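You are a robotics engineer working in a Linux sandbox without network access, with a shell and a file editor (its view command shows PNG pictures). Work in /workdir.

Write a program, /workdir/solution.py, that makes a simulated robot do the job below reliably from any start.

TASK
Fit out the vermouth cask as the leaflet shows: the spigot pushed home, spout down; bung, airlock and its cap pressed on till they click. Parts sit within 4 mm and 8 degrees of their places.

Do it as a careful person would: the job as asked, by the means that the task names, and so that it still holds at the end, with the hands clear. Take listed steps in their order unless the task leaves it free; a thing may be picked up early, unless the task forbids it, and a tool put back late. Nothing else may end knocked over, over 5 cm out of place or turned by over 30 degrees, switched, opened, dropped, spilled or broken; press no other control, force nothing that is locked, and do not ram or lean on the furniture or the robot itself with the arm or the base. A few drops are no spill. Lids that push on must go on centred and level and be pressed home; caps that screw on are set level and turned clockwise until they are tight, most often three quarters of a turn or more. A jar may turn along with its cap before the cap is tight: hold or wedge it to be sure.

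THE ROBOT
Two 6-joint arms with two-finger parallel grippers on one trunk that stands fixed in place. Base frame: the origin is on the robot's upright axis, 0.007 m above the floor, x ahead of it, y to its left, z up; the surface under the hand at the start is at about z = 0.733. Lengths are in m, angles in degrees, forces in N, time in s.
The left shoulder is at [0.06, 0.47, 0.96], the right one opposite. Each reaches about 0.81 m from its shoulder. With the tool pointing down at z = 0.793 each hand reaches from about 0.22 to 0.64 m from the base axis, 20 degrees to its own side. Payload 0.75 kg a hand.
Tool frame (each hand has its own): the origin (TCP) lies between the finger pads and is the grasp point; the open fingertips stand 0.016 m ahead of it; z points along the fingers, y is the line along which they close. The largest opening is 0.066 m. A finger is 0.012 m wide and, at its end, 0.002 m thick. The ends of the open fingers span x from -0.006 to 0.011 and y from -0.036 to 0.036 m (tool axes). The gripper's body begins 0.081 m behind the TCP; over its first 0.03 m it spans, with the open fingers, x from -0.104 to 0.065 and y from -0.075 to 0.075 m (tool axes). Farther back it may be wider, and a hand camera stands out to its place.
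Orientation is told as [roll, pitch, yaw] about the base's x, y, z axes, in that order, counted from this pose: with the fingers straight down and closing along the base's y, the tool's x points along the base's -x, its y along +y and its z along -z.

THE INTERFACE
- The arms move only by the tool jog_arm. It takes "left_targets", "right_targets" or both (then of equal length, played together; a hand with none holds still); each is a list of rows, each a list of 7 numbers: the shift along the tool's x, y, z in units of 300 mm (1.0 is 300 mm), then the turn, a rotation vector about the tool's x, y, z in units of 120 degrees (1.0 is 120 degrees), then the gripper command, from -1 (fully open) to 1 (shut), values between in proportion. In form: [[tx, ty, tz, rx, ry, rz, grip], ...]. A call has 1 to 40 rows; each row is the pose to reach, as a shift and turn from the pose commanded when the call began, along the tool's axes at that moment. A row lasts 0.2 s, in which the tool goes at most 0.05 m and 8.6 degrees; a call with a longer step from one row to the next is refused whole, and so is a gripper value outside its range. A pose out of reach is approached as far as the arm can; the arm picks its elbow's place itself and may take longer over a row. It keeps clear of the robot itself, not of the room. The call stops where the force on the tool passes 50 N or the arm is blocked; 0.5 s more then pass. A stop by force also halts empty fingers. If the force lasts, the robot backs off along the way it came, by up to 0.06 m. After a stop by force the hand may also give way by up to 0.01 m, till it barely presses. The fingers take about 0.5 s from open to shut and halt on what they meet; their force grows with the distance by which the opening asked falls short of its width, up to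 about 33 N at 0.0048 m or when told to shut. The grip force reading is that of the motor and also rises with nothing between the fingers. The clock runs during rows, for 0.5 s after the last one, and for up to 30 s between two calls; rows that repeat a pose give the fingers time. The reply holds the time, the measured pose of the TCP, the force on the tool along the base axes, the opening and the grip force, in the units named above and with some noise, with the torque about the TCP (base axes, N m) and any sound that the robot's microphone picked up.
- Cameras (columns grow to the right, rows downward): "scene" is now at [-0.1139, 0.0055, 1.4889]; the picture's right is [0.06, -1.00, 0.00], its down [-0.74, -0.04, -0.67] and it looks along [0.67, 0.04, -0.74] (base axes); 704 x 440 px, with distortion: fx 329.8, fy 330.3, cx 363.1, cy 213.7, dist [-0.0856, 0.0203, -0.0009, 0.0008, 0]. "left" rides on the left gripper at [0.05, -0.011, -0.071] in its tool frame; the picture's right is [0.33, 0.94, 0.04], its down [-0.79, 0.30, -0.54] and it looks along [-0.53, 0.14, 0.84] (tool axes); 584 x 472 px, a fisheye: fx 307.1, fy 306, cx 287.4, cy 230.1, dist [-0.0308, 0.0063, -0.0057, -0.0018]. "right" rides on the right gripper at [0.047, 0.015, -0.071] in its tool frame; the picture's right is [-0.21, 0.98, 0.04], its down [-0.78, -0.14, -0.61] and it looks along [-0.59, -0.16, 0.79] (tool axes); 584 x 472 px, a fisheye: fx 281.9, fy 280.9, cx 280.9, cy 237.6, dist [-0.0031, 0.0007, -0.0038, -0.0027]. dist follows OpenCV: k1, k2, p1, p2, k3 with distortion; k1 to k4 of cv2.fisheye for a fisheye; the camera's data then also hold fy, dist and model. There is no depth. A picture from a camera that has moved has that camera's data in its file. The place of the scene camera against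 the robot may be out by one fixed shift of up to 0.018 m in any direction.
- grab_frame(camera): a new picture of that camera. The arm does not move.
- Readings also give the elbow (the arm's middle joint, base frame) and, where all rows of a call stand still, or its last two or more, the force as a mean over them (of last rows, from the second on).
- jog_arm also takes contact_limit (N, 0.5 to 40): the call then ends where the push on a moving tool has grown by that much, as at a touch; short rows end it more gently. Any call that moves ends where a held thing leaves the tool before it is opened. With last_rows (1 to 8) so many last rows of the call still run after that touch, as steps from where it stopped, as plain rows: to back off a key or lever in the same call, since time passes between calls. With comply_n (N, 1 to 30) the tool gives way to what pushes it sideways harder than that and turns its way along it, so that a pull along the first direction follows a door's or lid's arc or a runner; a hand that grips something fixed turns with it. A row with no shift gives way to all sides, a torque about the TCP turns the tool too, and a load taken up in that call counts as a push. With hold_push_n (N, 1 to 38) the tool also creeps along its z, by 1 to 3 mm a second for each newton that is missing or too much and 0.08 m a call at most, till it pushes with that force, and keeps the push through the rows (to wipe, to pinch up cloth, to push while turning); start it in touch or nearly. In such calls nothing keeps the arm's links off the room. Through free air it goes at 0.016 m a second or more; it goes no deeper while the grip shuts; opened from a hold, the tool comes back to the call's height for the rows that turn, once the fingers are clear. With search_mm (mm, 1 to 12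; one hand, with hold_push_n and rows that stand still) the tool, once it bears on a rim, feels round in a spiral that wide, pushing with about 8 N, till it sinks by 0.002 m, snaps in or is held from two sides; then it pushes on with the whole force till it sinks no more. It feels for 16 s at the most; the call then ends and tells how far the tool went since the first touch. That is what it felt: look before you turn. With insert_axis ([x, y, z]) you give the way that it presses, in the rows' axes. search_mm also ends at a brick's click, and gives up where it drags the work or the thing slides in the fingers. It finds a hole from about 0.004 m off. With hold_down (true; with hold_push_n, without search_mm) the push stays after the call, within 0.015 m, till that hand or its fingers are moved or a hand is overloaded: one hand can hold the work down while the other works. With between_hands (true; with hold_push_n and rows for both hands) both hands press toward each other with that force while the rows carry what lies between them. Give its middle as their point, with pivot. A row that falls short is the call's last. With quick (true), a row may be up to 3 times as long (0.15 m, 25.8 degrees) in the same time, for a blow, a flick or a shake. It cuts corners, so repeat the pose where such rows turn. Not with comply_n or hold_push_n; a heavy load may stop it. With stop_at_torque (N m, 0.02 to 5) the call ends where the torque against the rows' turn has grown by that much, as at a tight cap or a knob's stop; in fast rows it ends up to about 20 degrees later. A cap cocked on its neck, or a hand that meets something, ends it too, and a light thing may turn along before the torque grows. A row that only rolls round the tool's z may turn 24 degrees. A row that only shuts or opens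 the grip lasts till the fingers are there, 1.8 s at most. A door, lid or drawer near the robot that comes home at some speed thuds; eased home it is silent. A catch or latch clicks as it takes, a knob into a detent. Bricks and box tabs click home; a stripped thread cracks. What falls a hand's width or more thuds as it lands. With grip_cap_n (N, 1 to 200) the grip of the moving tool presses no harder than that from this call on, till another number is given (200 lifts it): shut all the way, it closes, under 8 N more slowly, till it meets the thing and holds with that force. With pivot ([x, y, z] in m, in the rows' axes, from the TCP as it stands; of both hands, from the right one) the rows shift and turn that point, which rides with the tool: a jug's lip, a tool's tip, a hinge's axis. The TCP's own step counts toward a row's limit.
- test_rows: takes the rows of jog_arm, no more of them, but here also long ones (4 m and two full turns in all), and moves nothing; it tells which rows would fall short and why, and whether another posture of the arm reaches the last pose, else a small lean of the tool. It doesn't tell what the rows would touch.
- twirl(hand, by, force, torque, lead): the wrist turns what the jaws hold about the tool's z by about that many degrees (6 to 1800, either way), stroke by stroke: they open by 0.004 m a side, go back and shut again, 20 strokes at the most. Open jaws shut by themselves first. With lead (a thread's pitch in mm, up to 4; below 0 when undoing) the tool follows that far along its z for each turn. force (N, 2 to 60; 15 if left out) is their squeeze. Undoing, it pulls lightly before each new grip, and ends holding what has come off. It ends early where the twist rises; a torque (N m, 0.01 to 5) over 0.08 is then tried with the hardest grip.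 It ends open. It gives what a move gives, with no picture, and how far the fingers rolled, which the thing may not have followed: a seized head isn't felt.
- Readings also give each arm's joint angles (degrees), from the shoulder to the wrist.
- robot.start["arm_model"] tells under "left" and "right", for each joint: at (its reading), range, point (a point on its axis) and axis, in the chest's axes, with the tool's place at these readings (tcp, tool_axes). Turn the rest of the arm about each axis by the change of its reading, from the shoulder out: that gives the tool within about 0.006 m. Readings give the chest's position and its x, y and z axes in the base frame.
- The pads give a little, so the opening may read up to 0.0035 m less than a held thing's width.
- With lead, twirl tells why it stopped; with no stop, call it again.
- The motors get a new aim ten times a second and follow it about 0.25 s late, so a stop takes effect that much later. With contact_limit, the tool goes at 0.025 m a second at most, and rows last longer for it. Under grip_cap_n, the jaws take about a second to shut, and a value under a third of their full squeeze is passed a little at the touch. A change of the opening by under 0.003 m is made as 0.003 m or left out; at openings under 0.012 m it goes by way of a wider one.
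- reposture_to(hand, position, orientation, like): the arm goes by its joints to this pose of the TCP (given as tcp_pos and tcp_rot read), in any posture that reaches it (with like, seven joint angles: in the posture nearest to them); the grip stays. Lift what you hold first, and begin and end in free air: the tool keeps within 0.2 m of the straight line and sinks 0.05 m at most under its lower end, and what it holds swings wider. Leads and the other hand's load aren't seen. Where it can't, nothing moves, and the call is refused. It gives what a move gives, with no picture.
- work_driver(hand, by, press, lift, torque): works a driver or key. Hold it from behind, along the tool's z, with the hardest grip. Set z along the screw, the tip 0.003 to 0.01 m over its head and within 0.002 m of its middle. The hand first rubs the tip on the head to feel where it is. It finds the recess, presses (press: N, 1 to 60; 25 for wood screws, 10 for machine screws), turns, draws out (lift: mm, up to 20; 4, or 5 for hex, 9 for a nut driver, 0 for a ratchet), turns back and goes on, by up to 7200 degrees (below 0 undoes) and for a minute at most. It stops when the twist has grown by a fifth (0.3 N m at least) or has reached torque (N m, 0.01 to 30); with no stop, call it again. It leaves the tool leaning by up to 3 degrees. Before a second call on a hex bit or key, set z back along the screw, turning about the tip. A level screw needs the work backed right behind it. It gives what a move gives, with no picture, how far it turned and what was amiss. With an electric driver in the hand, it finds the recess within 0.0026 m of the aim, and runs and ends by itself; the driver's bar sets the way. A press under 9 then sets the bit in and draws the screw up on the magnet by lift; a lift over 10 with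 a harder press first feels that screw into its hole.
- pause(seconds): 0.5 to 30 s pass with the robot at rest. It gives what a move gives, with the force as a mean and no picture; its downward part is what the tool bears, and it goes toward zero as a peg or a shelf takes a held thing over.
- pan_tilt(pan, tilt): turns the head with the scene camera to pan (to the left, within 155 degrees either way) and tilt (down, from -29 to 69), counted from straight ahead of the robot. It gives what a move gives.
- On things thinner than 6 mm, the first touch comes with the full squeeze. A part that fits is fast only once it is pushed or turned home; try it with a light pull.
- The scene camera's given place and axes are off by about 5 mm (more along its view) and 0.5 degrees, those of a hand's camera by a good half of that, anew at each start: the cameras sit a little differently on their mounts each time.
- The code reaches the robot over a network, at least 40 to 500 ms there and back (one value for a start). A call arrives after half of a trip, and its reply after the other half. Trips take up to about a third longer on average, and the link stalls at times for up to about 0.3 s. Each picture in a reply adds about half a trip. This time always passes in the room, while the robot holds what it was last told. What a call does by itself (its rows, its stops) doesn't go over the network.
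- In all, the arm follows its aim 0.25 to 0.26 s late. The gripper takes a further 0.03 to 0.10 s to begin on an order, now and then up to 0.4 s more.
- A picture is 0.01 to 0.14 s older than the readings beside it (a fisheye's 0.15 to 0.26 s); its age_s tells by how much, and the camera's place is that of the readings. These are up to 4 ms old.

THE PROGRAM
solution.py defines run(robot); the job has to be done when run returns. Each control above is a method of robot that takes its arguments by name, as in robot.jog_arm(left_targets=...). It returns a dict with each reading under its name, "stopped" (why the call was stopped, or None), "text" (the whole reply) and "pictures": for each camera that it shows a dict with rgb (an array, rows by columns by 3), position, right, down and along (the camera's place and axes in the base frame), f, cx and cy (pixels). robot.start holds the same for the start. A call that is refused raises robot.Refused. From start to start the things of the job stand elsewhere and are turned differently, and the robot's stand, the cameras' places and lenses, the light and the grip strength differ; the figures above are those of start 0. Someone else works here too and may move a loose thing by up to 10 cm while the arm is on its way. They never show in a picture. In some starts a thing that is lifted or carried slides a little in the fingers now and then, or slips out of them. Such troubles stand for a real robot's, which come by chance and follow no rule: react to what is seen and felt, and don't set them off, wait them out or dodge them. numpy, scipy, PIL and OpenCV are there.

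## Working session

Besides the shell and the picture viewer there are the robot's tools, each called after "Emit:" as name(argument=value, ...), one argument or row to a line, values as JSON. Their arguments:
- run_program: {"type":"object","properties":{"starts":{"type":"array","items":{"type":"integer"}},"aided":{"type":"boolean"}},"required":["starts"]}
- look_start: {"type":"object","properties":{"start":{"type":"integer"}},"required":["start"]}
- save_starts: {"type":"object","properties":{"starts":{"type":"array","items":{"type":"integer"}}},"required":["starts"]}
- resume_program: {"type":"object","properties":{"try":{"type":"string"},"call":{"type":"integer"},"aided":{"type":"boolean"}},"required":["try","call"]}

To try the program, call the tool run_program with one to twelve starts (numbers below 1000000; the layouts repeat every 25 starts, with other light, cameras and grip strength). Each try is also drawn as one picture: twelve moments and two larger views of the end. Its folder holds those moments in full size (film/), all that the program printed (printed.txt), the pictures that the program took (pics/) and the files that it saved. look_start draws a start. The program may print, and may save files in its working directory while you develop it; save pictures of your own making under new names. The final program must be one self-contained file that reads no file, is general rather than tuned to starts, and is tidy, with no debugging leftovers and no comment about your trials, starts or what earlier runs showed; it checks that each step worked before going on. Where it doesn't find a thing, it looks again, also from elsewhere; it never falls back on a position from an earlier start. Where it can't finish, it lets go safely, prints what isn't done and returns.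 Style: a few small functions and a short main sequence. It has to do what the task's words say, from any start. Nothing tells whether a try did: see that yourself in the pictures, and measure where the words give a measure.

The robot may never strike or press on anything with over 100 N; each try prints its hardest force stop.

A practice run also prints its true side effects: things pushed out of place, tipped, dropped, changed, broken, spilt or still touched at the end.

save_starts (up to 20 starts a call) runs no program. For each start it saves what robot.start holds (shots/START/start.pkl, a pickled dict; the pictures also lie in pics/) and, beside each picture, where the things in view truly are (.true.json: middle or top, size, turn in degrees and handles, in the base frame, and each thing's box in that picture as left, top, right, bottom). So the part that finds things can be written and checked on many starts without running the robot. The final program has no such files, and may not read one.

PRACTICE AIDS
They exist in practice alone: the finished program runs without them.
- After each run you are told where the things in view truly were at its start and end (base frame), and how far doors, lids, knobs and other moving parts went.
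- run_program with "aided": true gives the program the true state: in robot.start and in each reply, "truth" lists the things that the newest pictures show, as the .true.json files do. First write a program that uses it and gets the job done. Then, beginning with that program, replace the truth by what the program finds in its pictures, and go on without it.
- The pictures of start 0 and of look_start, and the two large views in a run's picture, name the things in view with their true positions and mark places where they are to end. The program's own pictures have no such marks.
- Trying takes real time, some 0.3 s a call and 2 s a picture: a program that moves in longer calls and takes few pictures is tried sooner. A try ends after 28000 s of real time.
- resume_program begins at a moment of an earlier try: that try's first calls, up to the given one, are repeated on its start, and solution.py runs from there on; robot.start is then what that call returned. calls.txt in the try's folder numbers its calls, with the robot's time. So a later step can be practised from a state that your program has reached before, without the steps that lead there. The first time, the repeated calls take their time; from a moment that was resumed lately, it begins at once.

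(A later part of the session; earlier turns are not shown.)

View /workdir/dev/m0.jpg

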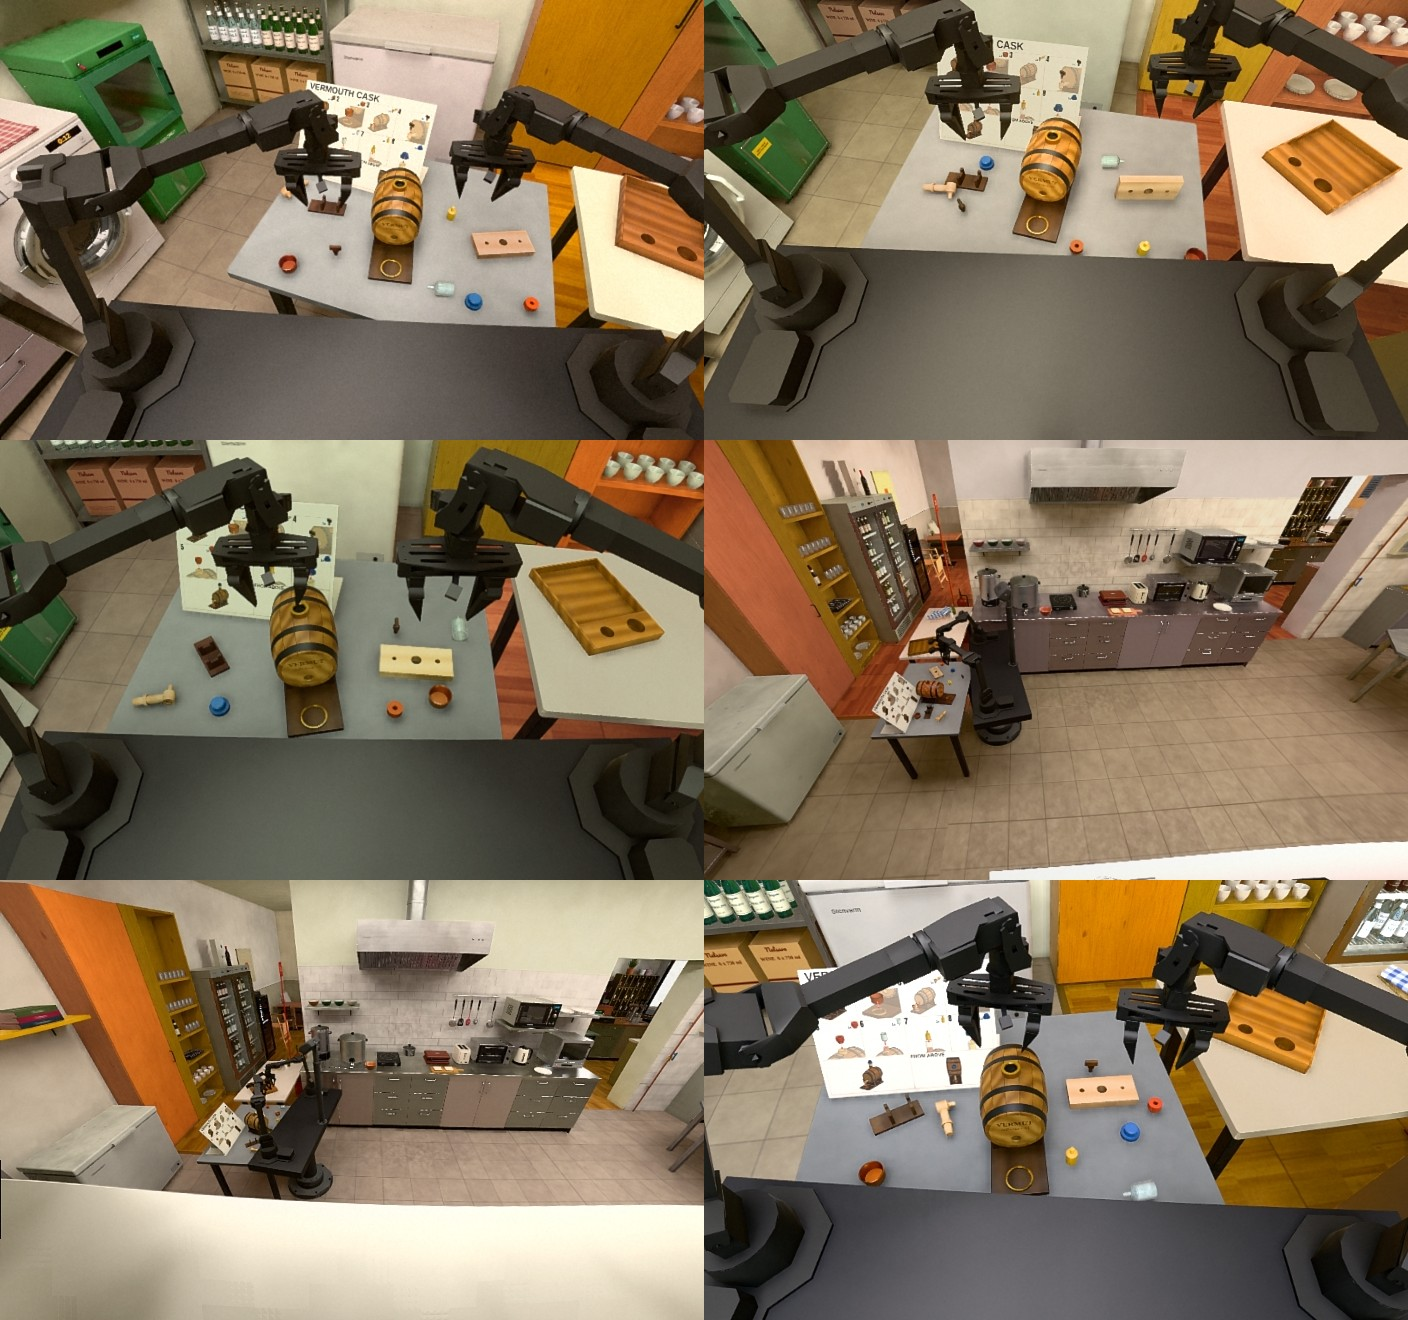

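```bash
cd /workdir; python3 -c "
import pickle,os
import numpy as np
for s in sorted(map(int,os.listdir('shots'))):
    d=pickle.load(open(f'shots/{s}/start.pkl','rb'))
    p=d['pictures']
    print(s,p['scene']['position'],p['scene']['rgb'].shape[:2],p['scene']['f'],d.get('head pan, tilt'),[(c,p[c]['rgb'].shape[:2],p[c]['f'],p[c]['model']) for c in p if c!='scene'],np.round(d['left_tcp_pos'],2),np.round(d['right_tcp_pos'],2))
"
```

```text
0 [-0.1139  0.0055  1.4889] (440, 704) 329.8 [3.4, 48.0] [('right', (472, 584), 281.9, 'fisheye'), ('left', (472, 584), 307.1, 'fisheye')] [0.33 0.12 1.03] [ 0.37 -0.19  1.03]
1 [-0.1281  0.0031  1.4723] (440, 704) 330.6 [2.2, 58.9] [('right', (472, 584), 287.6, 'fisheye'), ('left', (472, 584), 306.9, 'fisheye')] [0.33 0.14 1.04] [ 0.4  -0.24  1.04]
2 [-1.2130e-01  7.0000e-04  1.4794e+00] (440, 704) 390.6 [0.5, 54.0] [('right', (472, 584), 302.6, 'fisheye'), ('left', (472, 584), 308.6, 'fisheye')] [0.33 0.13 1.04] [ 0.26 -0.13  1.08]
3 [2.0000e-04 1.7881e+00 2.2944e+00] (440, 704) 255.5 None [('right', (472, 584), 314.7, 'fisheye'), ('left', (472, 584), 299.7, 'fisheye')] [0.31 0.17 1.09] [ 0.35 -0.07  1.03]
4 [-0.8522  1.6757  2.1639] (440, 704) 248.2 None [('right', (472, 584), 308.3, 'fisheye'), ('left', (472, 584), 276.7, 'fisheye')] [0.27 0.12 1.1 ] [ 0.32 -0.15  1.06]
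5 [-0.1171  0.0051  1.4846] (440, 704) 392.7 [3.2, 50.7] [('right', (472, 584), 296.0, 'fisheye'), ('left', (472, 584), 299.0, 'fisheye')] [0.34 0.1  1.04] [ 0.32 -0.15  1.04]
6 [-0.1228  0.0215  1.4808] (440, 704) 336.6 [14.3, 53.1] [('right', (472, 584), 301.7, 'fisheye'), ('left', (472, 584), 306.5, 'fisheye')] [0.28 0.06 1.09] [ 0.35 -0.24  1.08]
7 [-0.1315  0.0199  1.4714] (440, 704) 399.2 [14.7, 59.6] [('right', (472, 584), 266.1, 'fisheye'), ('left', (472, 584), 309.7, 'fisheye')] [0.35 0.06 1.03] [ 0.31 -0.18  1.09]
8 [-0.1199 -0.0036  1.481 ] (440, 704) 312.3 [-2.4, 53.0] [('right', (472, 584), 290.2, 'fisheye'), ('left', (472, 584), 303.1, 'fisheye')] [0.36 0.22 1.04] [ 0.28 -0.07  1.07]
9 [-0.1165  0.0159  1.4869] (440, 704) 334.8 [9.9, 49.2] [('right', (472, 584), 315.9, 'fisheye'), ('left', (472, 584), 288.1, 'fisheye')] [0.26 0.12 1.08] [ 0.33 -0.13  1.04]
10 [-0.1256  0.0207  1.4774] (440, 704) 293.4 [14.3, 55.3] [('right', (472, 584), 290.4, 'fisheye'), ('left', (472, 584), 291.0, 'fisheye')] [0.28 0.06 1.04] [ 0.31 -0.17  1.12]
11 [-0.1139  0.0023  1.4887] (440, 704) 404.3 [1.4, 48.1] [('right', (472, 584), 273.9, 'fisheye'), ('left', (472, 584), 290.9, 'fisheye')] [0.34 0.24 1.08] [ 0.28 -0.07  1.06]
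12 [-0.1319  0.0062  1.469 ] (440, 704) 336.4 [4.7, 61.4] [('right', (472, 584), 300.0, 'fisheye'), ('left', (472, 584), 295.5, 'fisheye')] [0.29 0.04 1.04] [ 0.28 -0.21  1.14]
13 [-1.2900e-01 -3.0000e-04  1.4713e+00] (440, 704) 329.3 [-0.2, 59.7] [('right', (472, 584), 295.5, 'fisheye'), ('left', (472, 584), 284.4, 'fisheye')] [0.32 0.15 1.04] [ 0.34 -0.09  1.04]
14 [-0.1295 -0.0057  1.4713] (440, 704) 293.4 [-4.3, 59.8] [('right', (472, 584), 315.3, 'fisheye'), ('left', (472, 584), 291.7, 'fisheye')] [0.28 0.09 1.08] [ 0.29 -0.2   1.12]
15 [-0.1231  0.04    1.4885] (440, 704) 289.2 [25.5, 48.2] [('right', (472, 584), 282.1, 'fisheye'), ('left', (472, 584), 282.9, 'fisheye')] [0.3  0.18 1.1 ] [ 0.34 -0.08  1.03]
17 [-0.1269  0.0211  1.4763] (440, 704) 353.6 [14.8, 56.2] [('right', (472, 584), 277.7, 'fisheye'), ('left', (472, 584), 286.4, 'fisheye')] [0.29 0.04 1.05] [ 0.42 -0.35  1.07]
18 [0.196  1.7525 1.8747] (440, 704) 272.9 None [('right', (472, 584), 295.7, 'fisheye'), ('left', (472, 584), 298.2, 'fisheye')] [0.29 0.   1.04] [ 0.35 -0.35  1.07]
19 [-0.1217  0.0092  1.4795] (440, 704) 359.0 [6.1, 54.0] [('right', (472, 584), 298.3, 'fisheye'), ('left', (472, 584), 287.7, 'fisheye')] [0.35 0.07 1.03] [ 0.28 -0.21  1.14]
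20 [-0.1161  0.006   1.4859] (440, 704) 407.3 [3.8, 49.8] [('right', (472, 584), 290.0, 'fisheye'), ('left', (472, 584), 285.7, 'fisheye')] [0.34 0.11 1.04] [ 0.31 -0.17  1.07]
21 [-0.1309  0.0276  1.4743] (440, 704) 375.0 [19.9, 57.5] [('right', (472, 584), 311.0, 'fisheye'), ('left', (472, 584), 302.0, 'fisheye')] [0.28 0.08 1.08] [ 0.38 -0.24  1.04]
22 [-0.1822  1.9474  2.2494] (440, 704) 273.4 None [('right', (472, 584), 302.5, 'fisheye'), ('left', (472, 584), 311.5, 'fisheye')] [0.33 0.13 1.05] [ 0.33 -0.14  1.05]
23 [-0.6656  1.6938  2.2523] (440, 704) 236.1 None [('right', (472, 584), 299.8, 'fisheye'), ('left', (472, 584), 296.5, 'fisheye')] [0.29 0.04 1.04] [ 0.31 -0.17  1.08]
24 [-0.5292  1.9385  2.304 ] (440, 704) 261.4 None [('right', (472, 584), 293.5, 'fisheye'), ('left', (472, 584), 288.5, 'fisheye')] [0.34 0.09 1.04] [ 0.32 -0.26  1.07]
25 [-0.1151 -0.0088  1.4876] (440, 704) 327.3 [-5.5, 48.8] [('right', (472, 584), 298.0, 'fisheye'), ('left', (472, 584), 283.4, 'fisheye')] [0.34 0.11 1.03] [ 0.41 -0.26  1.03]
26 [-0.0923  1.6345  2.2646] (440, 704) 304.9 None [('right', (472, 584), 308.3, 'fisheye'), ('left', (472, 584), 292.8, 'fisheye')] [0.33 0.12 1.04] [ 0.33 -0.13  1.04]
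27 [-0.4223  1.9402  2.1837] (440, 704) 263.0 None [('right', (472, 584), 289.6, 'fisheye'), ('left', (472, 584), 298.9, 'fisheye')] [0.28 0.09 1.07] [ 0.3  -0.19  1.14]
28 [-0.1177  0.0138  1.485 ] (440, 704) 311.5 [8.8, 50.4] [('right', (472, 584), 291.8, 'fisheye'), ('left', (472, 584), 301.2, 'fisheye')] [0.35 0.24 1.03] [ 0.33 -0.11  1.03]
29 [-0.6268  1.6539  1.8762] (440, 704) 262.5 None [('right', (472, 584), 299.7, 'fisheye'), ('left', (472, 584), 267.8, 'fisheye')] [0.33 0.13 1.04] [ 0.3  -0.18  1.13]
30 [-0.1292 -0.0053  1.4714] (440, 704) 353.2 [-3.9, 59.6] [('right', (472, 584), 298.6, 'fisheye'), ('left', (472, 584), 315.9, 'fisheye')] [0.34 0.11 1.04] [ 0.36 -0.21  1.05]
31 [-0.1252  0.0234  1.4786] (440, 704) 397.6 [16.0, 54.6] [('right', (472, 584), 302.4, 'fisheye'), ('left', (472, 584), 289.0, 'fisheye')] [0.35 0.08 1.04] [ 0.33 -0.26  1.07]
32 [-0.1235  0.0187  1.4792] (440, 704) 325.2 [12.6, 54.2] [('right', (472, 584), 310.9, 'fisheye'), ('left', (472, 584), 309.0, 'fisheye')] [0.34 0.1  1.03] [ 0.3  -0.19  1.1 ]
33 [-0.1246  0.0375  1.4852] (440, 704) 351.4 [24.5, 50.2] [('right', (472, 584), 302.9, 'fisheye'), ('left', (472, 584), 317.1, 'fisheye')] [0.36 0.21 1.04] [ 0.29 -0.05  1.04]
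34 [-0.1285  0.0175  1.4737] (440, 704) 369.9 [12.5, 57.9] [('right', (472, 584), 306.6, 'fisheye'), ('left', (472, 584), 296.6, 'fisheye')] [0.33 0.13 1.04] [ 0.27 -0.1   1.1 ]
35 [-0.1122  0.0074  1.4916] (440, 704) 392.1 [4.4, 46.3] [('right', (472, 584), 309.3, 'fisheye'), ('left', (472, 584), 297.0, 'fisheye')] [0.29 0.05 1.04] [ 0.36 -0.21  1.04]
36 [-1.1040e-01 -1.0000e-03  1.4939e+00] (440, 704) 315.2 [-0.6, 44.9] [('right', (472, 584), 275.4, 'fisheye'), ('left', (472, 584), 312.4, 'fisheye')] [0.3  0.19 1.1 ] [ 0.34 -0.11  1.03]
37 [-0.1113 -0.0015  1.4925] (440, 704) 352.8 [-0.9, 45.8] [('right', (472, 584), 316.5, 'fisheye'), ('left', (472, 584), 309.2, 'fisheye')] [0.29 0.02 1.04] [ 0.33 -0.25  1.11]
38 [-0.1211  0.0142  1.4809] (440, 704) 334.2 [9.4, 53.0] [('right', (472, 584), 305.0, 'fisheye'), ('left', (472, 584), 299.0, 'fisheye')] [0.32 0.14 1.04] [ 0.33 -0.12  1.04]
```

View /workdir/dev/m1.jpg

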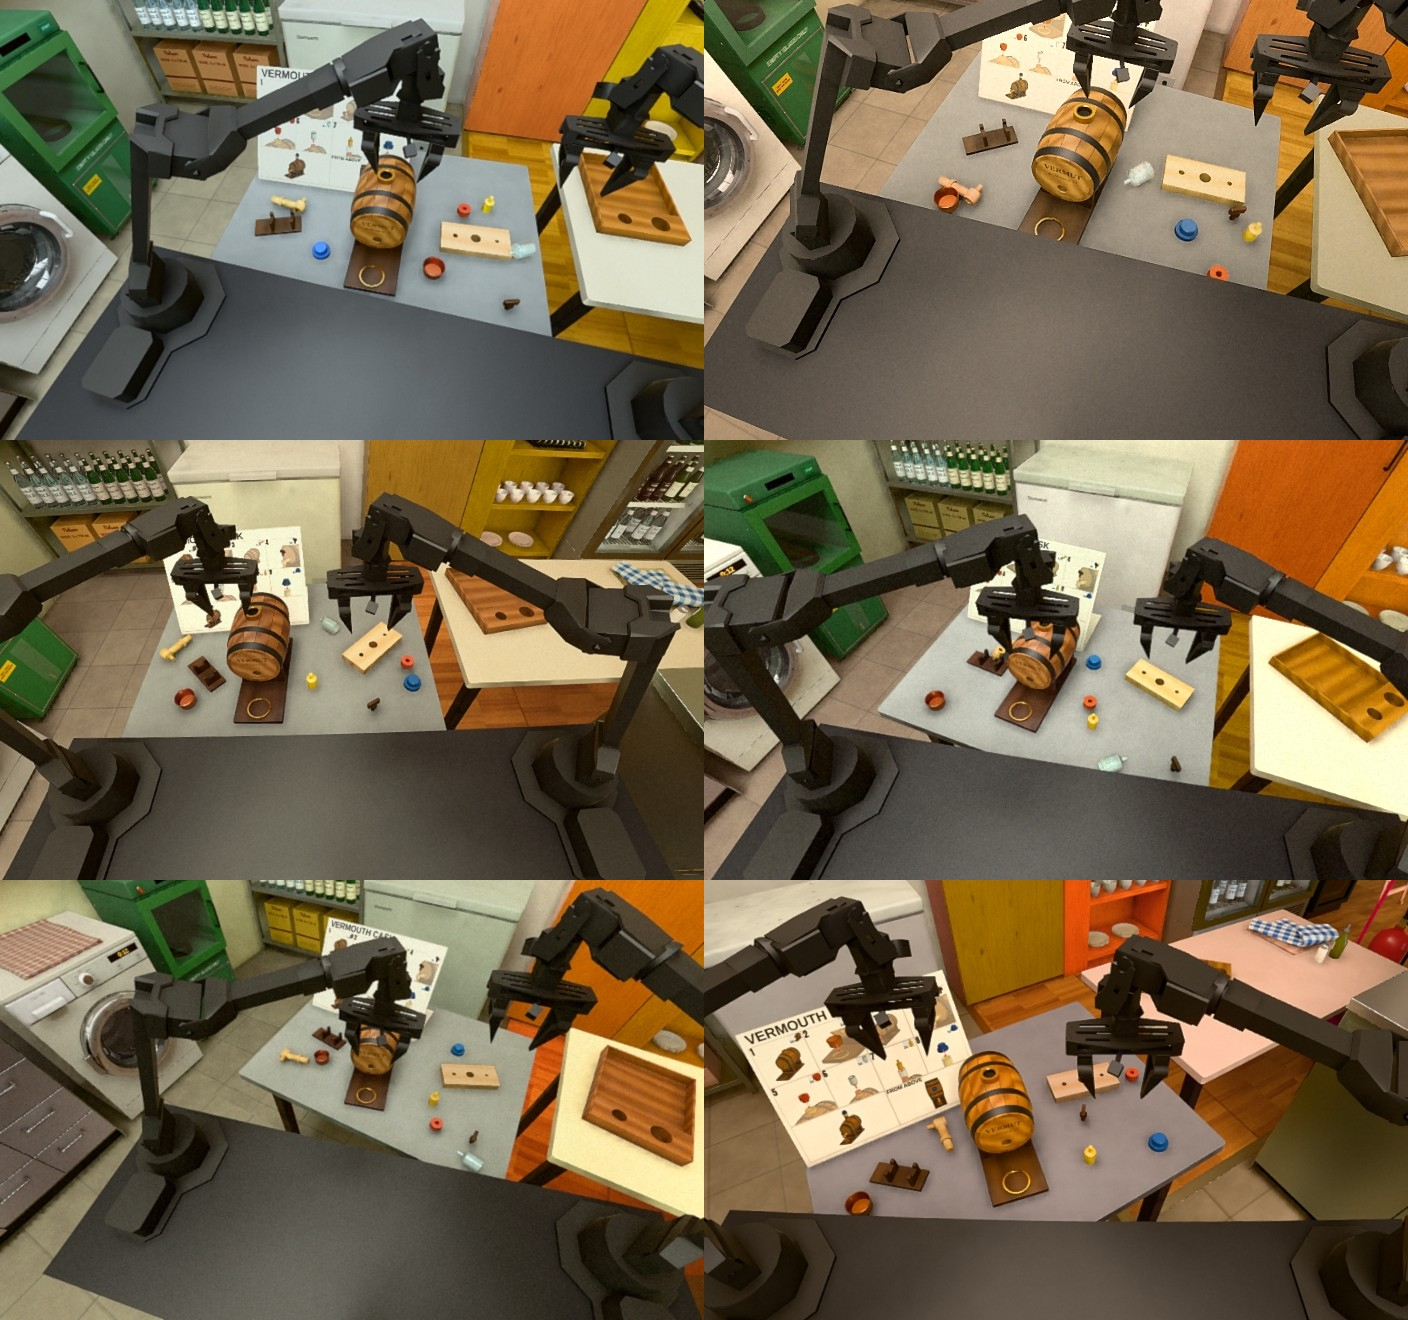

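View /workdir/dev/m2.jpg

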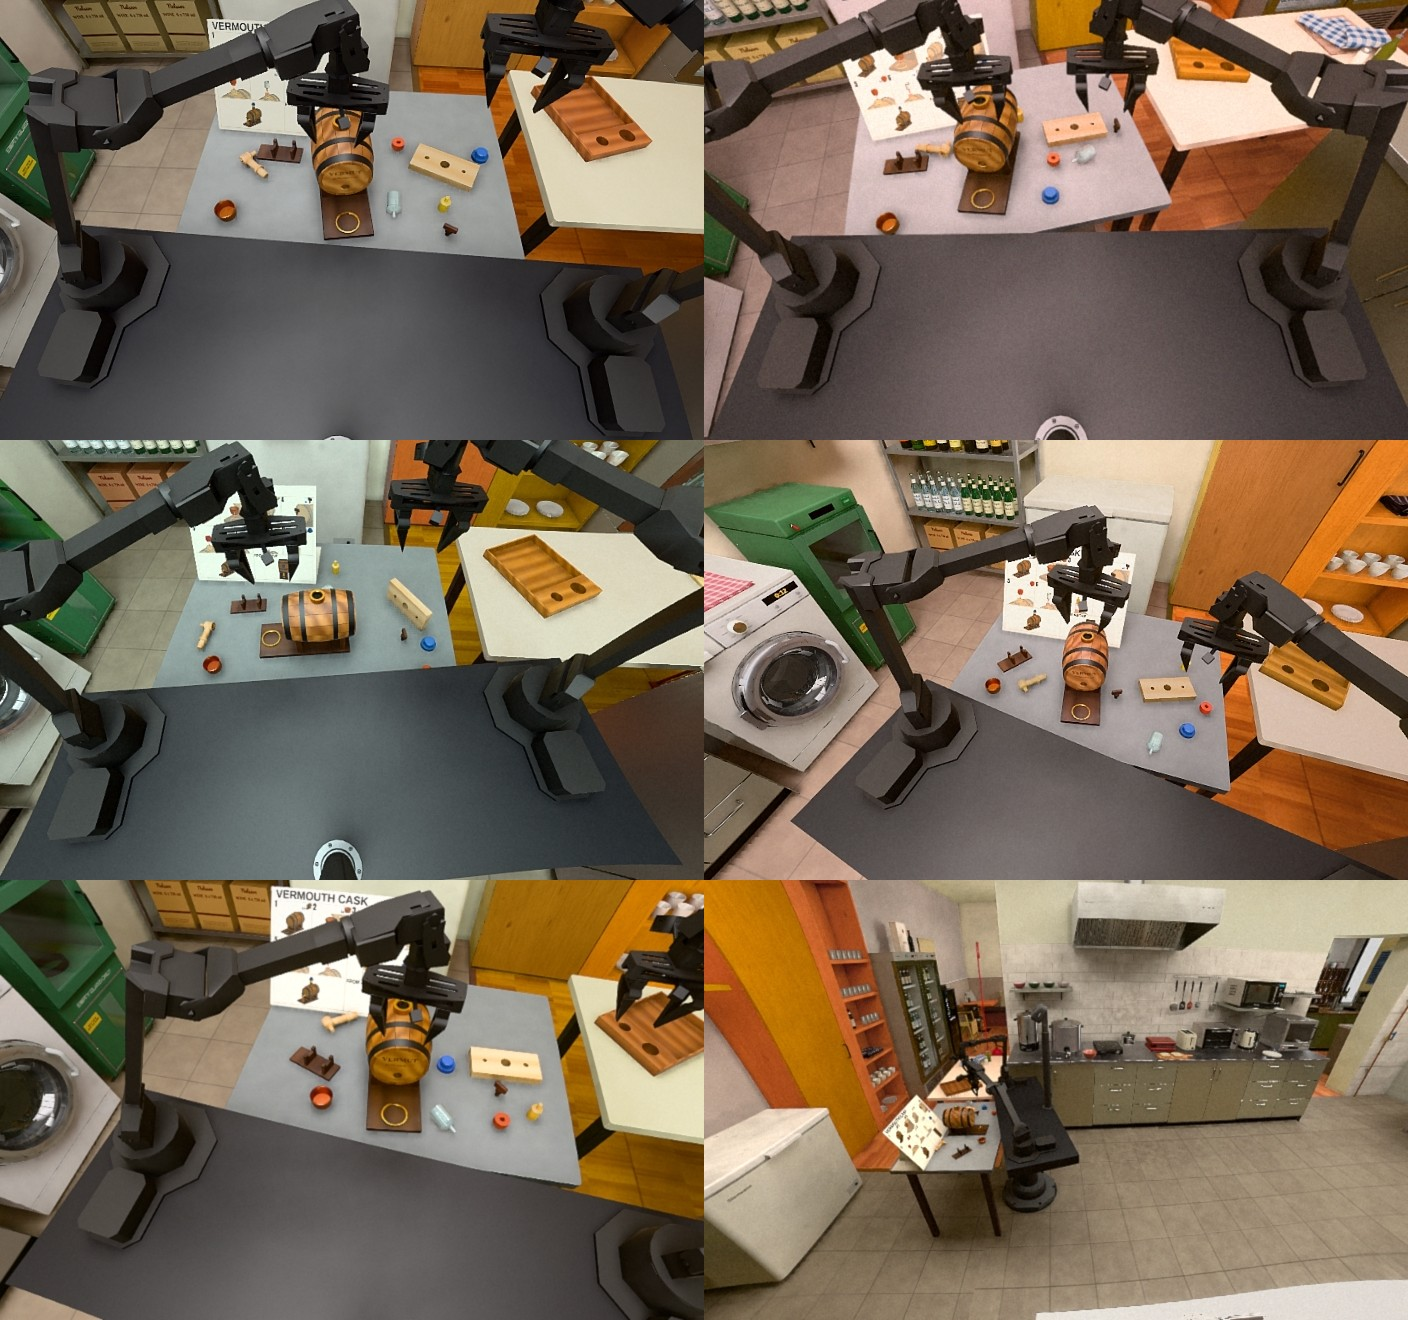

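View /workdir/dev/m3.jpg

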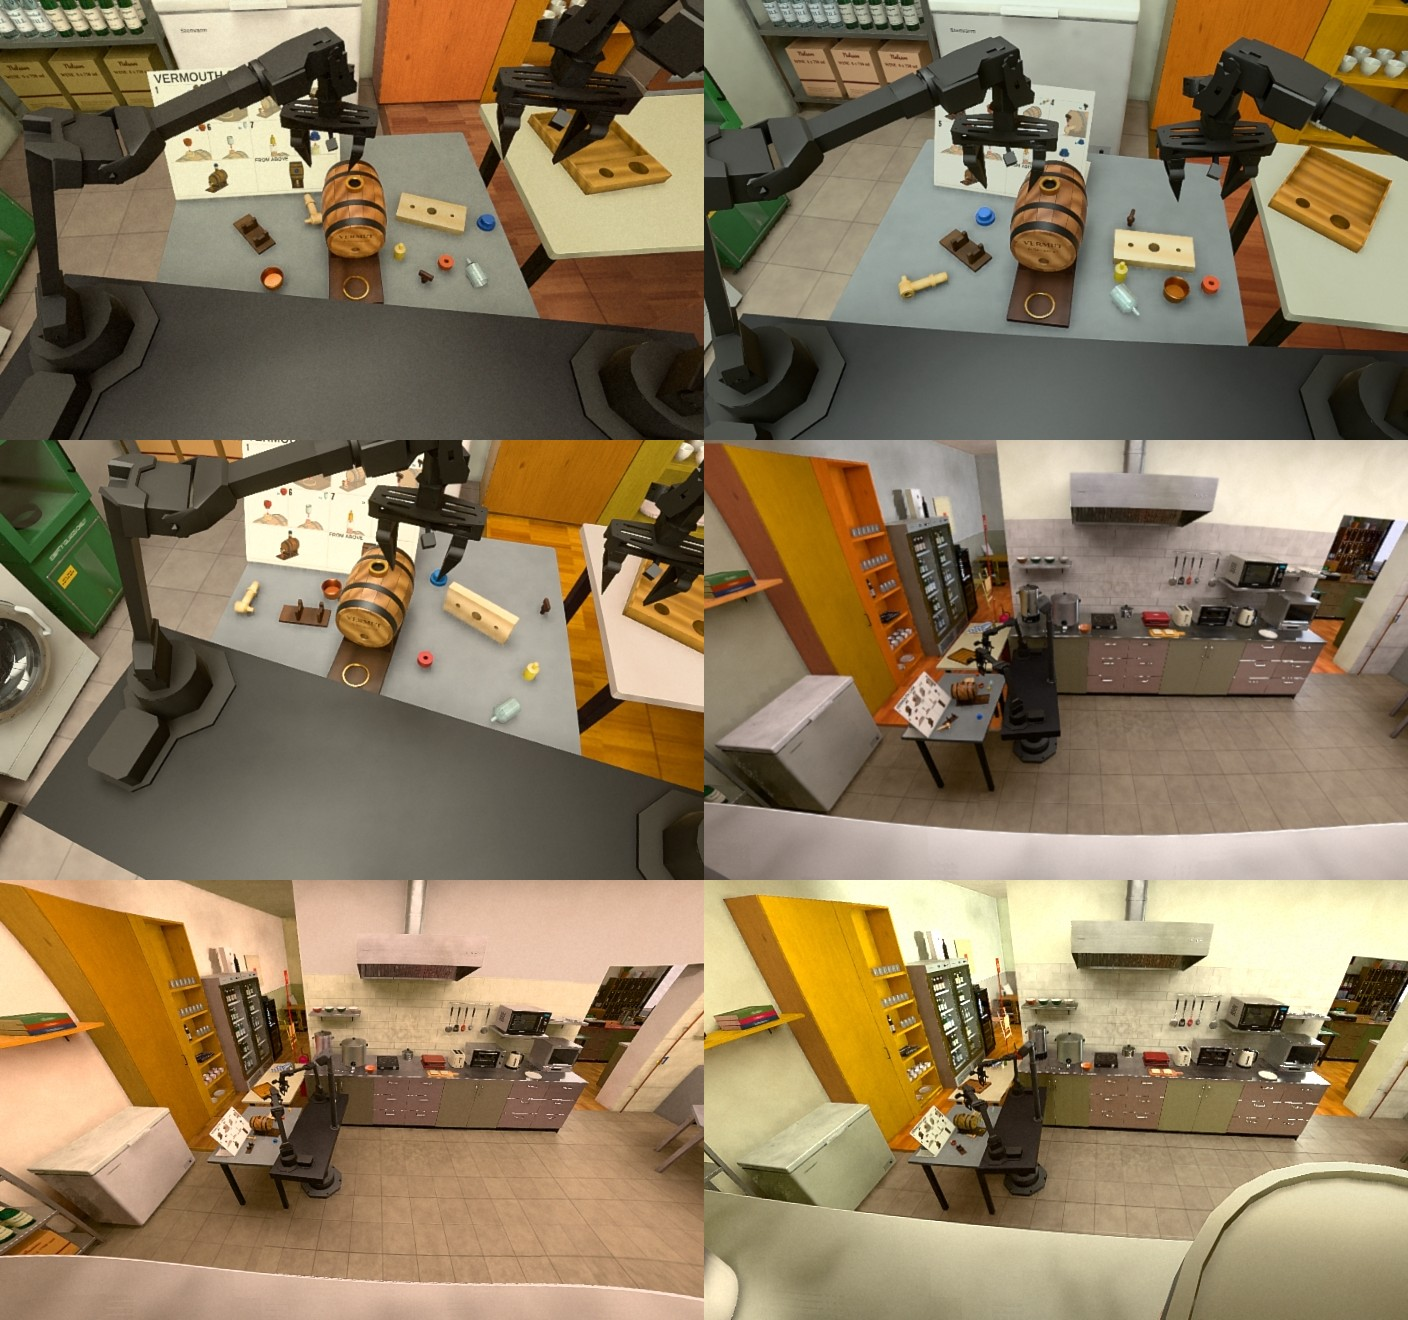

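```bash
cd /workdir; cat > solution.py <<'E'
import numpy as np, os, sys, time, pickle
from scipy.spatial.transform import Rotation as Rot
R0=np.diag([-1.,1,-1])
def rpy(r): return Rot.from_euler('xyz',r,degrees=True).as_matrix()@R0
class Arm:
    def __init__(s,robot,side):
        s.robot=robot;s.side=side;s.r=robot.start
        s.p=np.array(s.r[side+'_tcp_pos']);s.R=rpy(s.r[side+'_tcp_rot']);s.g=-1
    def go(s,p,R,g=None,hold=2,**kw):
        if g is not None:s.g=g
        d=s.R.T@(np.array(p)-s.p);w=Rot.from_matrix(s.R.T@R).as_rotvec(degrees=True)
        n=int(max(np.linalg.norm(d)/.04,np.linalg.norm(w)/8))+1
        rows=[[*(d*k/n/.3),*(w*k/n/120),s.g] for k in list(range(1,n+1))+[n]*hold]
        t=time.time()
        s.r=s.robot.jog_arm(**{s.side+'_targets':[[float(x) for x in r] for r in rows]},**kw)
        s.p=np.array(p,float);s.R=R
        print('cmd',np.round(p,4),np.round(Rot.from_matrix(R@R0).as_euler('xyz',degrees=True),1),'got',s.r[s.side+'_tcp_pos'],s.r[s.side+'_tcp_rot'],s.r[s.side+'_ft_force'],s.r['stopped'],list(s.r['pictures']),round(time.time()-t,2),s.r['t'])
def run(robot):
    print(os.getcwd(),os.listdir('.'),sys.version,os.cpu_count(),[a for a in dir(robot) if a[0]!='_'])
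    L=Arm(robot,'left');R=Arm(robot,'right')
    R.go([.33,-.3,1.03],rpy([0,0,0]))
    print(R.r['text'],R.r.keys())
    L.go([.5,.13,1.05],rpy([0,-45,-10]))
    t=time.time();r=robot.grab_frame(camera='left');print(time.time()-t,r['text'],r.keys(),r.get('truth'))
    for p in ([.6,.2,1.04],[.6,.1,1.04],[.6,0,1.04],[.6,-.08,1.04],[.6,.12,.97]):
        L.go(p,rpy([0,-45,-10]))
        robot.grab_frame(camera='left')
    L.go([.3,.3,1.04],rpy([0,0,0]))
    robot.grab_frame(camera='scene')
E
```

```text
(no output)
```

Emit:
run_program(
  starts=[0],
  aided=true,
)

```text
start 0: the program ran to its end; ended at 22 s after 15 calls; force stops 0; side effects: none; picture: runs/004_start0/film.png
truly, at the start (base frame, m): vermouth cask middle [0.46, -0.038, 0.827], turned -94.0 degrees; wooden spigot middle [0.646, 0.278, 0.746], turned -48.0 degrees; spigot handle middle [0.407, 0.121, 0.752], turned -90.0 degrees; copper drip cup middle [0.357, 0.243, 0.746], turned 59.0 degrees; airlock float middle [0.561, -0.212, 0.758], turned -90.0 degrees; bored bung middle [0.272, -0.377, 0.746], turned -157.0 degrees; airlock body middle [0.307, -0.155, 0.752], turned 87.0 degrees; airlock cap middle [0.28, -0.238, 0.746], turned 161.0 degrees; fittings block middle [0.46, -0.346, 0.744], turned -83.0 degrees; tap rest middle [0.579, 0.169, 0.753], turned -97.0 degrees
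truly, at the end (base frame, m): vermouth cask middle [0.46, -0.038, 0.827], turned -94.0 degrees; wooden spigot middle [0.646, 0.278, 0.746], turned -48.0 degrees; spigot handle middle [0.407, 0.121, 0.752], turned -90.0 degrees; copper drip cup middle [0.357, 0.243, 0.746], turned 59.0 degrees; airlock float middle [0.561, -0.212, 0.758], turned -90.0 degrees; bored bung middle [0.272, -0.377, 0.746], turned -157.0 degrees; airlock body middle [0.307, -0.155, 0.752], turned 87.0 degrees; airlock cap middle [0.28, -0.238, 0.746], turned 161.0 degrees; fittings block middle [0.46, -0.346, 0.744], turned -83.0 degrees
0.] got [0.5005, 0.127, 1.0402] [0.3, -44.1, -10.6] [12.3, -13.6, 3.7] None [] 1.43 4.3
1.3488152027130127 taken dict_keys(['stopped', 'text', 'taken', 'truth', 'pictures']) [{'name': 'vermouth cask', 'centre': [0.46, -0.038, 0.827], 'size': [0.137, 0.265, 0.187], 'yaw': -94.0, 'tilt': 0, 'foot_top_z': [0.733, 0.92]}, {'name': 'wooden spigot', 'centre': [0.646, 0.278, 0.746], 'size': [0.026, 0.093, 0.042], 'yaw': -48.0, 'tilt': 90, 'foot_top_z': [0.732, 0.759]}, {'name': 'spigot handle', 'centre': [0.407, 0.121, 0.752], 'size': [0.032, 0.017, 0.038], 'yaw': -90.0, 'tilt': 0, 'foot_top_z': [0.733, 0.772]}, {'name': 'copper drip cup', 'centre': [0.357, 0.243, 0.746], 'size': [0.05, 0.05, 0.025], 'yaw': 59.0, 'tilt': 0, 'foot_top_z': [0.733, 0.759]}, {'name': 'airlock float', 'centre': [0.561, -0.212, 0.758], 'size': [0.024, 0.024, 0.049], 'yaw': -90.0, 'tilt': 0, 'foot_top_z': [0.733, 0.782]}, {'name': 'bored bung', 'centre': [0.272, -0.377, 0.746], 'size': [0.032, 0.032, 0.025], 'yaw': -157.0, 'tilt': 0, 'foot_top_z': [0.733, 0.758]}, {'name': 'airlock body', 'centre': [0.307, -0.155, 0.752], 'size': [0.036, 0.036, 0.063], 'yaw': 87.0, 'tilt': 90, 'foot_top_z':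 [0.733, 0.77]}, {'name': 'airlock cap', 'centre': [0.28, -0.238, 0.746], 'size': [0.043, 0.043, 0.025], 'yaw': 161.0, 'tilt': 0, 'foot_top_z': [0.733, 0.758]}, {'name': 'tap rest', 'centre': [0.579, 0.169, 0.753], 'size': [0.114, 0.048, 0.039], 'yaw': -97.0, 'tilt': 0, 'foot_top_z': [0.733, 0.772]}, {'name': 'fittings block', 'centre': [0.46, -0.346, 0.744], 'size': [0.162, 0.076, 0.021], 'yaw': -83.0, 'tilt': 0, 'foot_top_z': [0.733, 0.754]}, {'name': 'leaflet', 'centre': [0.769, 0.071, 0.867], 'size': [0.424, 0.195, 0.268], 'yaw': -109.0, 'tilt': 0, 'foot_top_z': [0.733, 1.001]}]
cmd [0.6  0.2  1.04] [ -0. -45. -10.] got [0.597, 0.2002, 1.0405] [-0.6, -44.6, -9.5] [-17.3, 9.0, -3.5] None [] 1.41 7.2
cmd [0.6  0.1  1.04] [ -0. -45. -10.] got [0.5988, 0.1012, 1.0421] [-0.6, -44.8, -9.6] [-21.0, 19.9, -7.6] None [] 1.27 9.8
cmd [0.6  0.   1.04] [ -0. -45. -10.] got [0.6006, 0.0502, 1.0472] [-0.9, -45.6, -9.2] [-5.5, 5.7, 0.5] None [] 1.0 12.0
cmd [ 0.6  -0.08  1.04] [ -0. -45. -10.] got [0.5999, 0.0496, 1.0398] [-0.2, -44.8, -9.6] [-6.5, 7.3, 1.0] None [] 1.02 13.9
cmd [0.6  0.12 0.97] [ -0. -45. -10.] got [0.5989, 0.2458, 0.953] [-0.1, -43.3, -9.9] [17.6, -10.8, -2.2] None [] 1.91 17.4
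cmd [0.3  0.3  1.04] [0. 0. 0.] got [0.3018, 0.4272, 1.0356] [-0.8, -0.1, -0.1] [13.6, -4.0, 3.5] None [] 2.06 21.2
```

```bash
cd /workdir; ls -R runs/004_start0; cut -c1-600 runs/004_start0/printed.txt; cat runs/004_start0/calls.txt | cut -c1-300
```

```text
runs/004_start0:
calls.txt
film
film.png
pics
printed.txt
solution.py

runs/004_start0/film:
00_0s.png
01_0s.png
02_7s.png
03_7s.png
04_12s.png
05_12s.png
06_18s.png
07_18s.png
08_22s.png
09_22s.png
10_22s.png
11_22s.png

runs/004_start0/pics:
000_left.json
000_left.png
000_right.json
000_right.png
000_scene.json
000_scene.png
003_left.json
003_left.png
006_left.json
006_left.png
008_left.json
008_left.png
010_left.json
010_left.png
013_left.json
013_left.png
015_left.json
015_left.png
018_scene.json
018_scene.png
/workdir/runs/004_start0 ['.link', 'solution.py', 'printed.txt', 'pics'] 3.13.15 (main, Aug  5 2026, 12:25:43) [GCC 15.3.0] 2 ['Refused', 'start']
cmd [ 0.33 -0.3   1.03] [0. 0. 0.] got [0.3305, -0.2996, 1.0269] [-0.4, 0.7, -0.1] [11.9, 8.6, 5.2] None [] 1.06 1.8
t: 1.8
left_tcp_pos: [0.3331, 0.1214, 1.0283]
left_tcp_rot: [0.8, 0.5, 0.0]
left_ft_force: [-2.9, 4.1, -3.1]
left_mean force: [-2.89, 3.06, -2.81]
left_wrist_torque: [-0.24, -0.31, 0.01]
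left_gripper_width: 0.066
left_grip_force: 0.2
left_joint angles: [52.0, 17.3, 0.0, 72.8, -0.1, 90.8, 51.9]
left_elbow: [0.1499, 0.355, 1.229]
right_tcp_pos: [0.3305, -0.2996, 1.0269]
right_tcp_rot: [-0.4, 0.7, -0.1]
right_ft_force: [11.9, 8.6, 5.2]
right_mean force: [11.6, 8.15, 4.64]
right_wrist_torque: [-0.28, 0.21, -0.03]
right_gripper_width: 0.066
right_grip_force: 0.2
right_joint angles: [32.2, -6.5, 0.0, 103.8, 0.0, 83.6, 32.3]
right_elbow: [0.081, -0.457, 1.265]
right joints allow a turn about the tool's z of: [140.0, -200.0]
chest position: [-0.0001, -0.0001, 0.9602]
chest axes: [[1.0, 0.0, 0.0], [0.0, 1.0, 0.0], [0.0, 0.0, 1.0]]
head pan, tilt: [3.4, 48.0] dict_keys(['stopped', 'text', 't', 'left_tcp_pos', 'left_tcp_rot', 'left_ft_force', 'left_mean force', 'left_wrist_torque', 'left_gripper_width', 'left_grip_force', 'left_joint angles', 'left_elbow', 'right_tcp_pos', 'right_tcp_rot', 'right_ft_force', 'right_mean force', 'right_wrist_torque', 'right_gripper_width', 'right_grip_force', 'right_joint angles', 'right_elbow', "right joints allow a turn about the tool's z of", 'chest position', 'chest axes', 'head pan, tilt', 'truth', 'pictures'])
cmd [0.5  0.13 1.05] [ -0. -45. -10.] got [0.5005, 0.127, 1.0402] [0.3, -44.1, -10.6] [12.3, -13.6, 3.7] None [] 1.43 4.3
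1.3488152027130127 taken dict_keys(['stopped', 'text', 'taken', 'truth', 'pictures']) [{'name': 'vermouth cask', 'centre': [0.46, -0.038, 0.827], 'size': [0.137, 0.265, 0.187], 'yaw': -94.0, 'tilt': 0, 'foot_top_z': [0.733, 0.92]}, {'name': 'wooden spigot', 'centre': [0.646, 0.278, 0.746], 'size': [0.026, 0.093, 0.042], 'yaw': -48.0, 'tilt': 90, 'foot_top_z': [0.732, 0.759]}, {'name': 'spigot handle', 'centre': [0.407, 0.121, 0.752], 'size': [0.032, 0.017, 0.038], 'yaw': -90.0, 'tilt': 0, 'foot_top_z': [0.733, 0.772]}, {'name': 'copper drip cup', 'centre': [0.357, 0.243, 0.746], 'size': [0.05,
cmd [0.6  0.2  1.04] [ -0. -45. -10.] got [0.597, 0.2002, 1.0405] [-0.6, -44.6, -9.5] [-17.3, 9.0, -3.5] None [] 1.41 7.2
cmd [0.6  0.1  1.04] [ -0. -45. -10.] got [0.5988, 0.1012, 1.0421] [-0.6, -44.8, -9.6] [-21.0, 19.9, -7.6] None [] 1.27 9.8
cmd [0.6  0.   1.04] [ -0. -45. -10.] got [0.6006, 0.0502, 1.0472] [-0.9, -45.6, -9.2] [-5.5, 5.7, 0.5] None [] 1.0 12.0
cmd [ 0.6  -0.08  1.04] [ -0. -45. -10.] got [0.5999, 0.0496, 1.0398] [-0.2, -44.8, -9.6] [-6.5, 7.3, 1.0] None [] 1.02 13.9
cmd [0.6  0.12 0.97] [ -0. -45. -10.] got [0.5989, 0.2458, 0.953] [-0.1, -43.3, -9.9] [17.6, -10.8, -2.2] None [] 1.91 17.4
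cmd [0.3  0.3  1.04] [0. 0. 0.] got [0.3018, 0.4272, 1.0356] [-0.8, -0.1, -0.1] [13.6, -4.0, 3.5] None [] 2.06 21.2
1 1.8 s jog_arm
2 4.3 s jog_arm
3 4.8 s grab_frame
4 7.2 s jog_arm
5 7.7 s grab_frame
6 9.8 s jog_arm
7 10.3 s grab_frame
8 12.0 s jog_arm
9 12.5 s grab_frame
10 13.9 s jog_arm
11 14.3 s grab_frame
12 17.4 s jog_arm
13 17.9 s grab_frame
14 21.2 s jog_arm
15 21.7 s grab_frame
```

View /workdir/runs/004_start0/film.png

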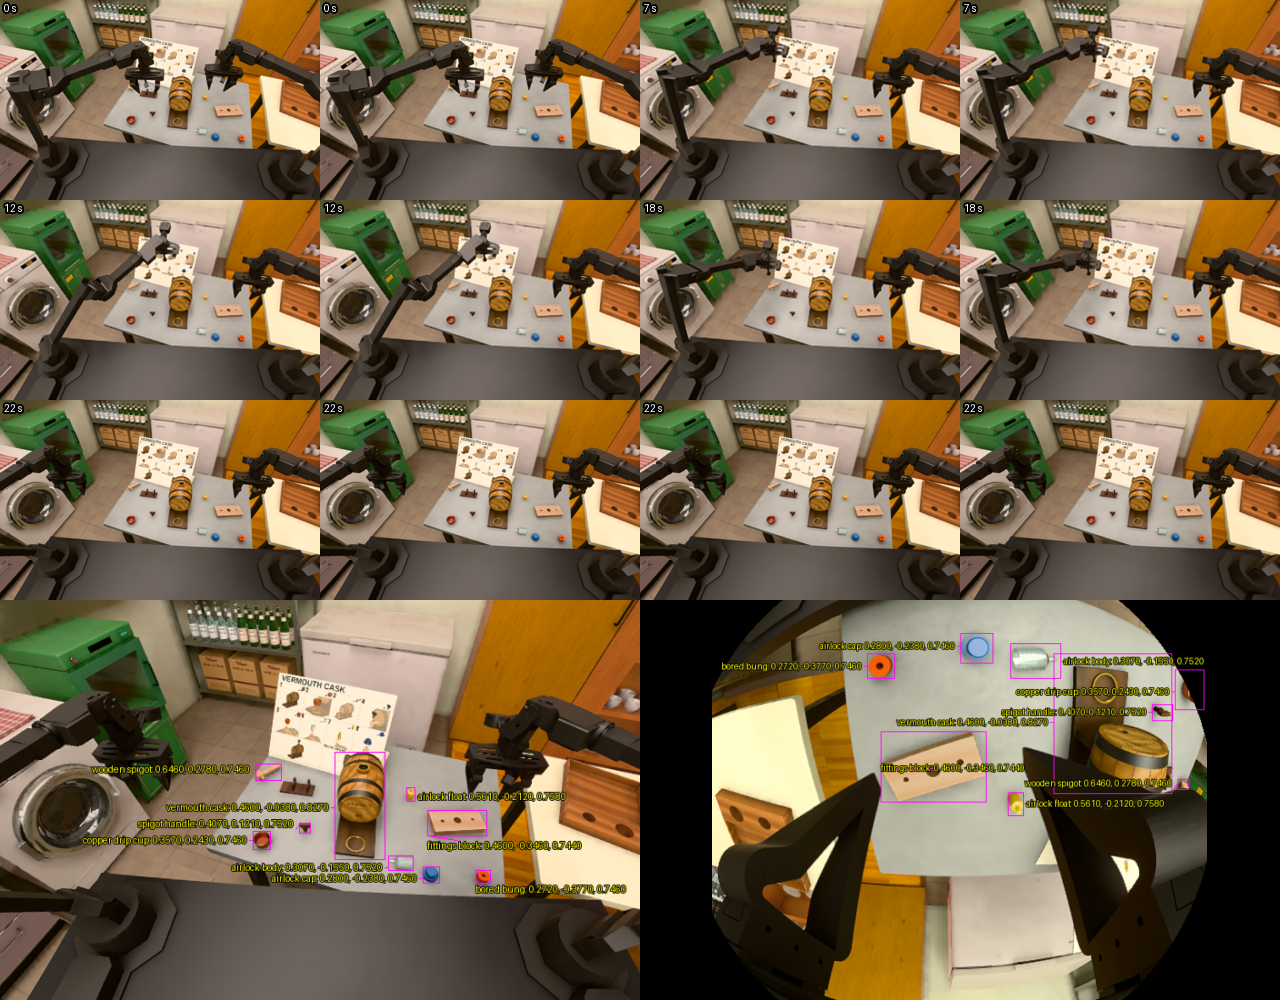

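```bash
cd /workdir; cat > dev/mont.py <<'E'
import sys,cv2,numpy as np
# usage: mont.py out cols scale rot180 files...
out,cols,sc,rot=sys.argv[1],int(sys.argv[2]),float(sys.argv[3]),int(sys.argv[4])
ims=[]
for f in sys.argv[5:]:
    im=cv2.imread(f)
    if rot: im=im[::-1,::-1].copy()
    im=cv2.resize(im,None,fx=sc,fy=sc,interpolation=cv2.INTER_CUBIC if sc>1 else cv2.INTER_AREA)
    cv2.putText(im,f.split('/')[-1][:-4],(3,14),0,.5,(0,255,0),1)
    ims.append(im)
h=max(i.shape[0] for i in ims);w=max(i.shape[1] for i in ims)
M=np.zeros((h*((len(ims)+cols-1)//cols),w*cols,3),np.uint8)
for k,i in enumerate(ims): M[k//cols*h:k//cols*h+i.shape[0],k%cols*w:k%cols*w+i.shape[1]]=i
cv2.imwrite(out,M)
E
python3 dev/mont.py dev/v.jpg 2 1.5 1 runs/004_start0/pics/{003,006,008,010}_left.png
```

```text
(no output)
```

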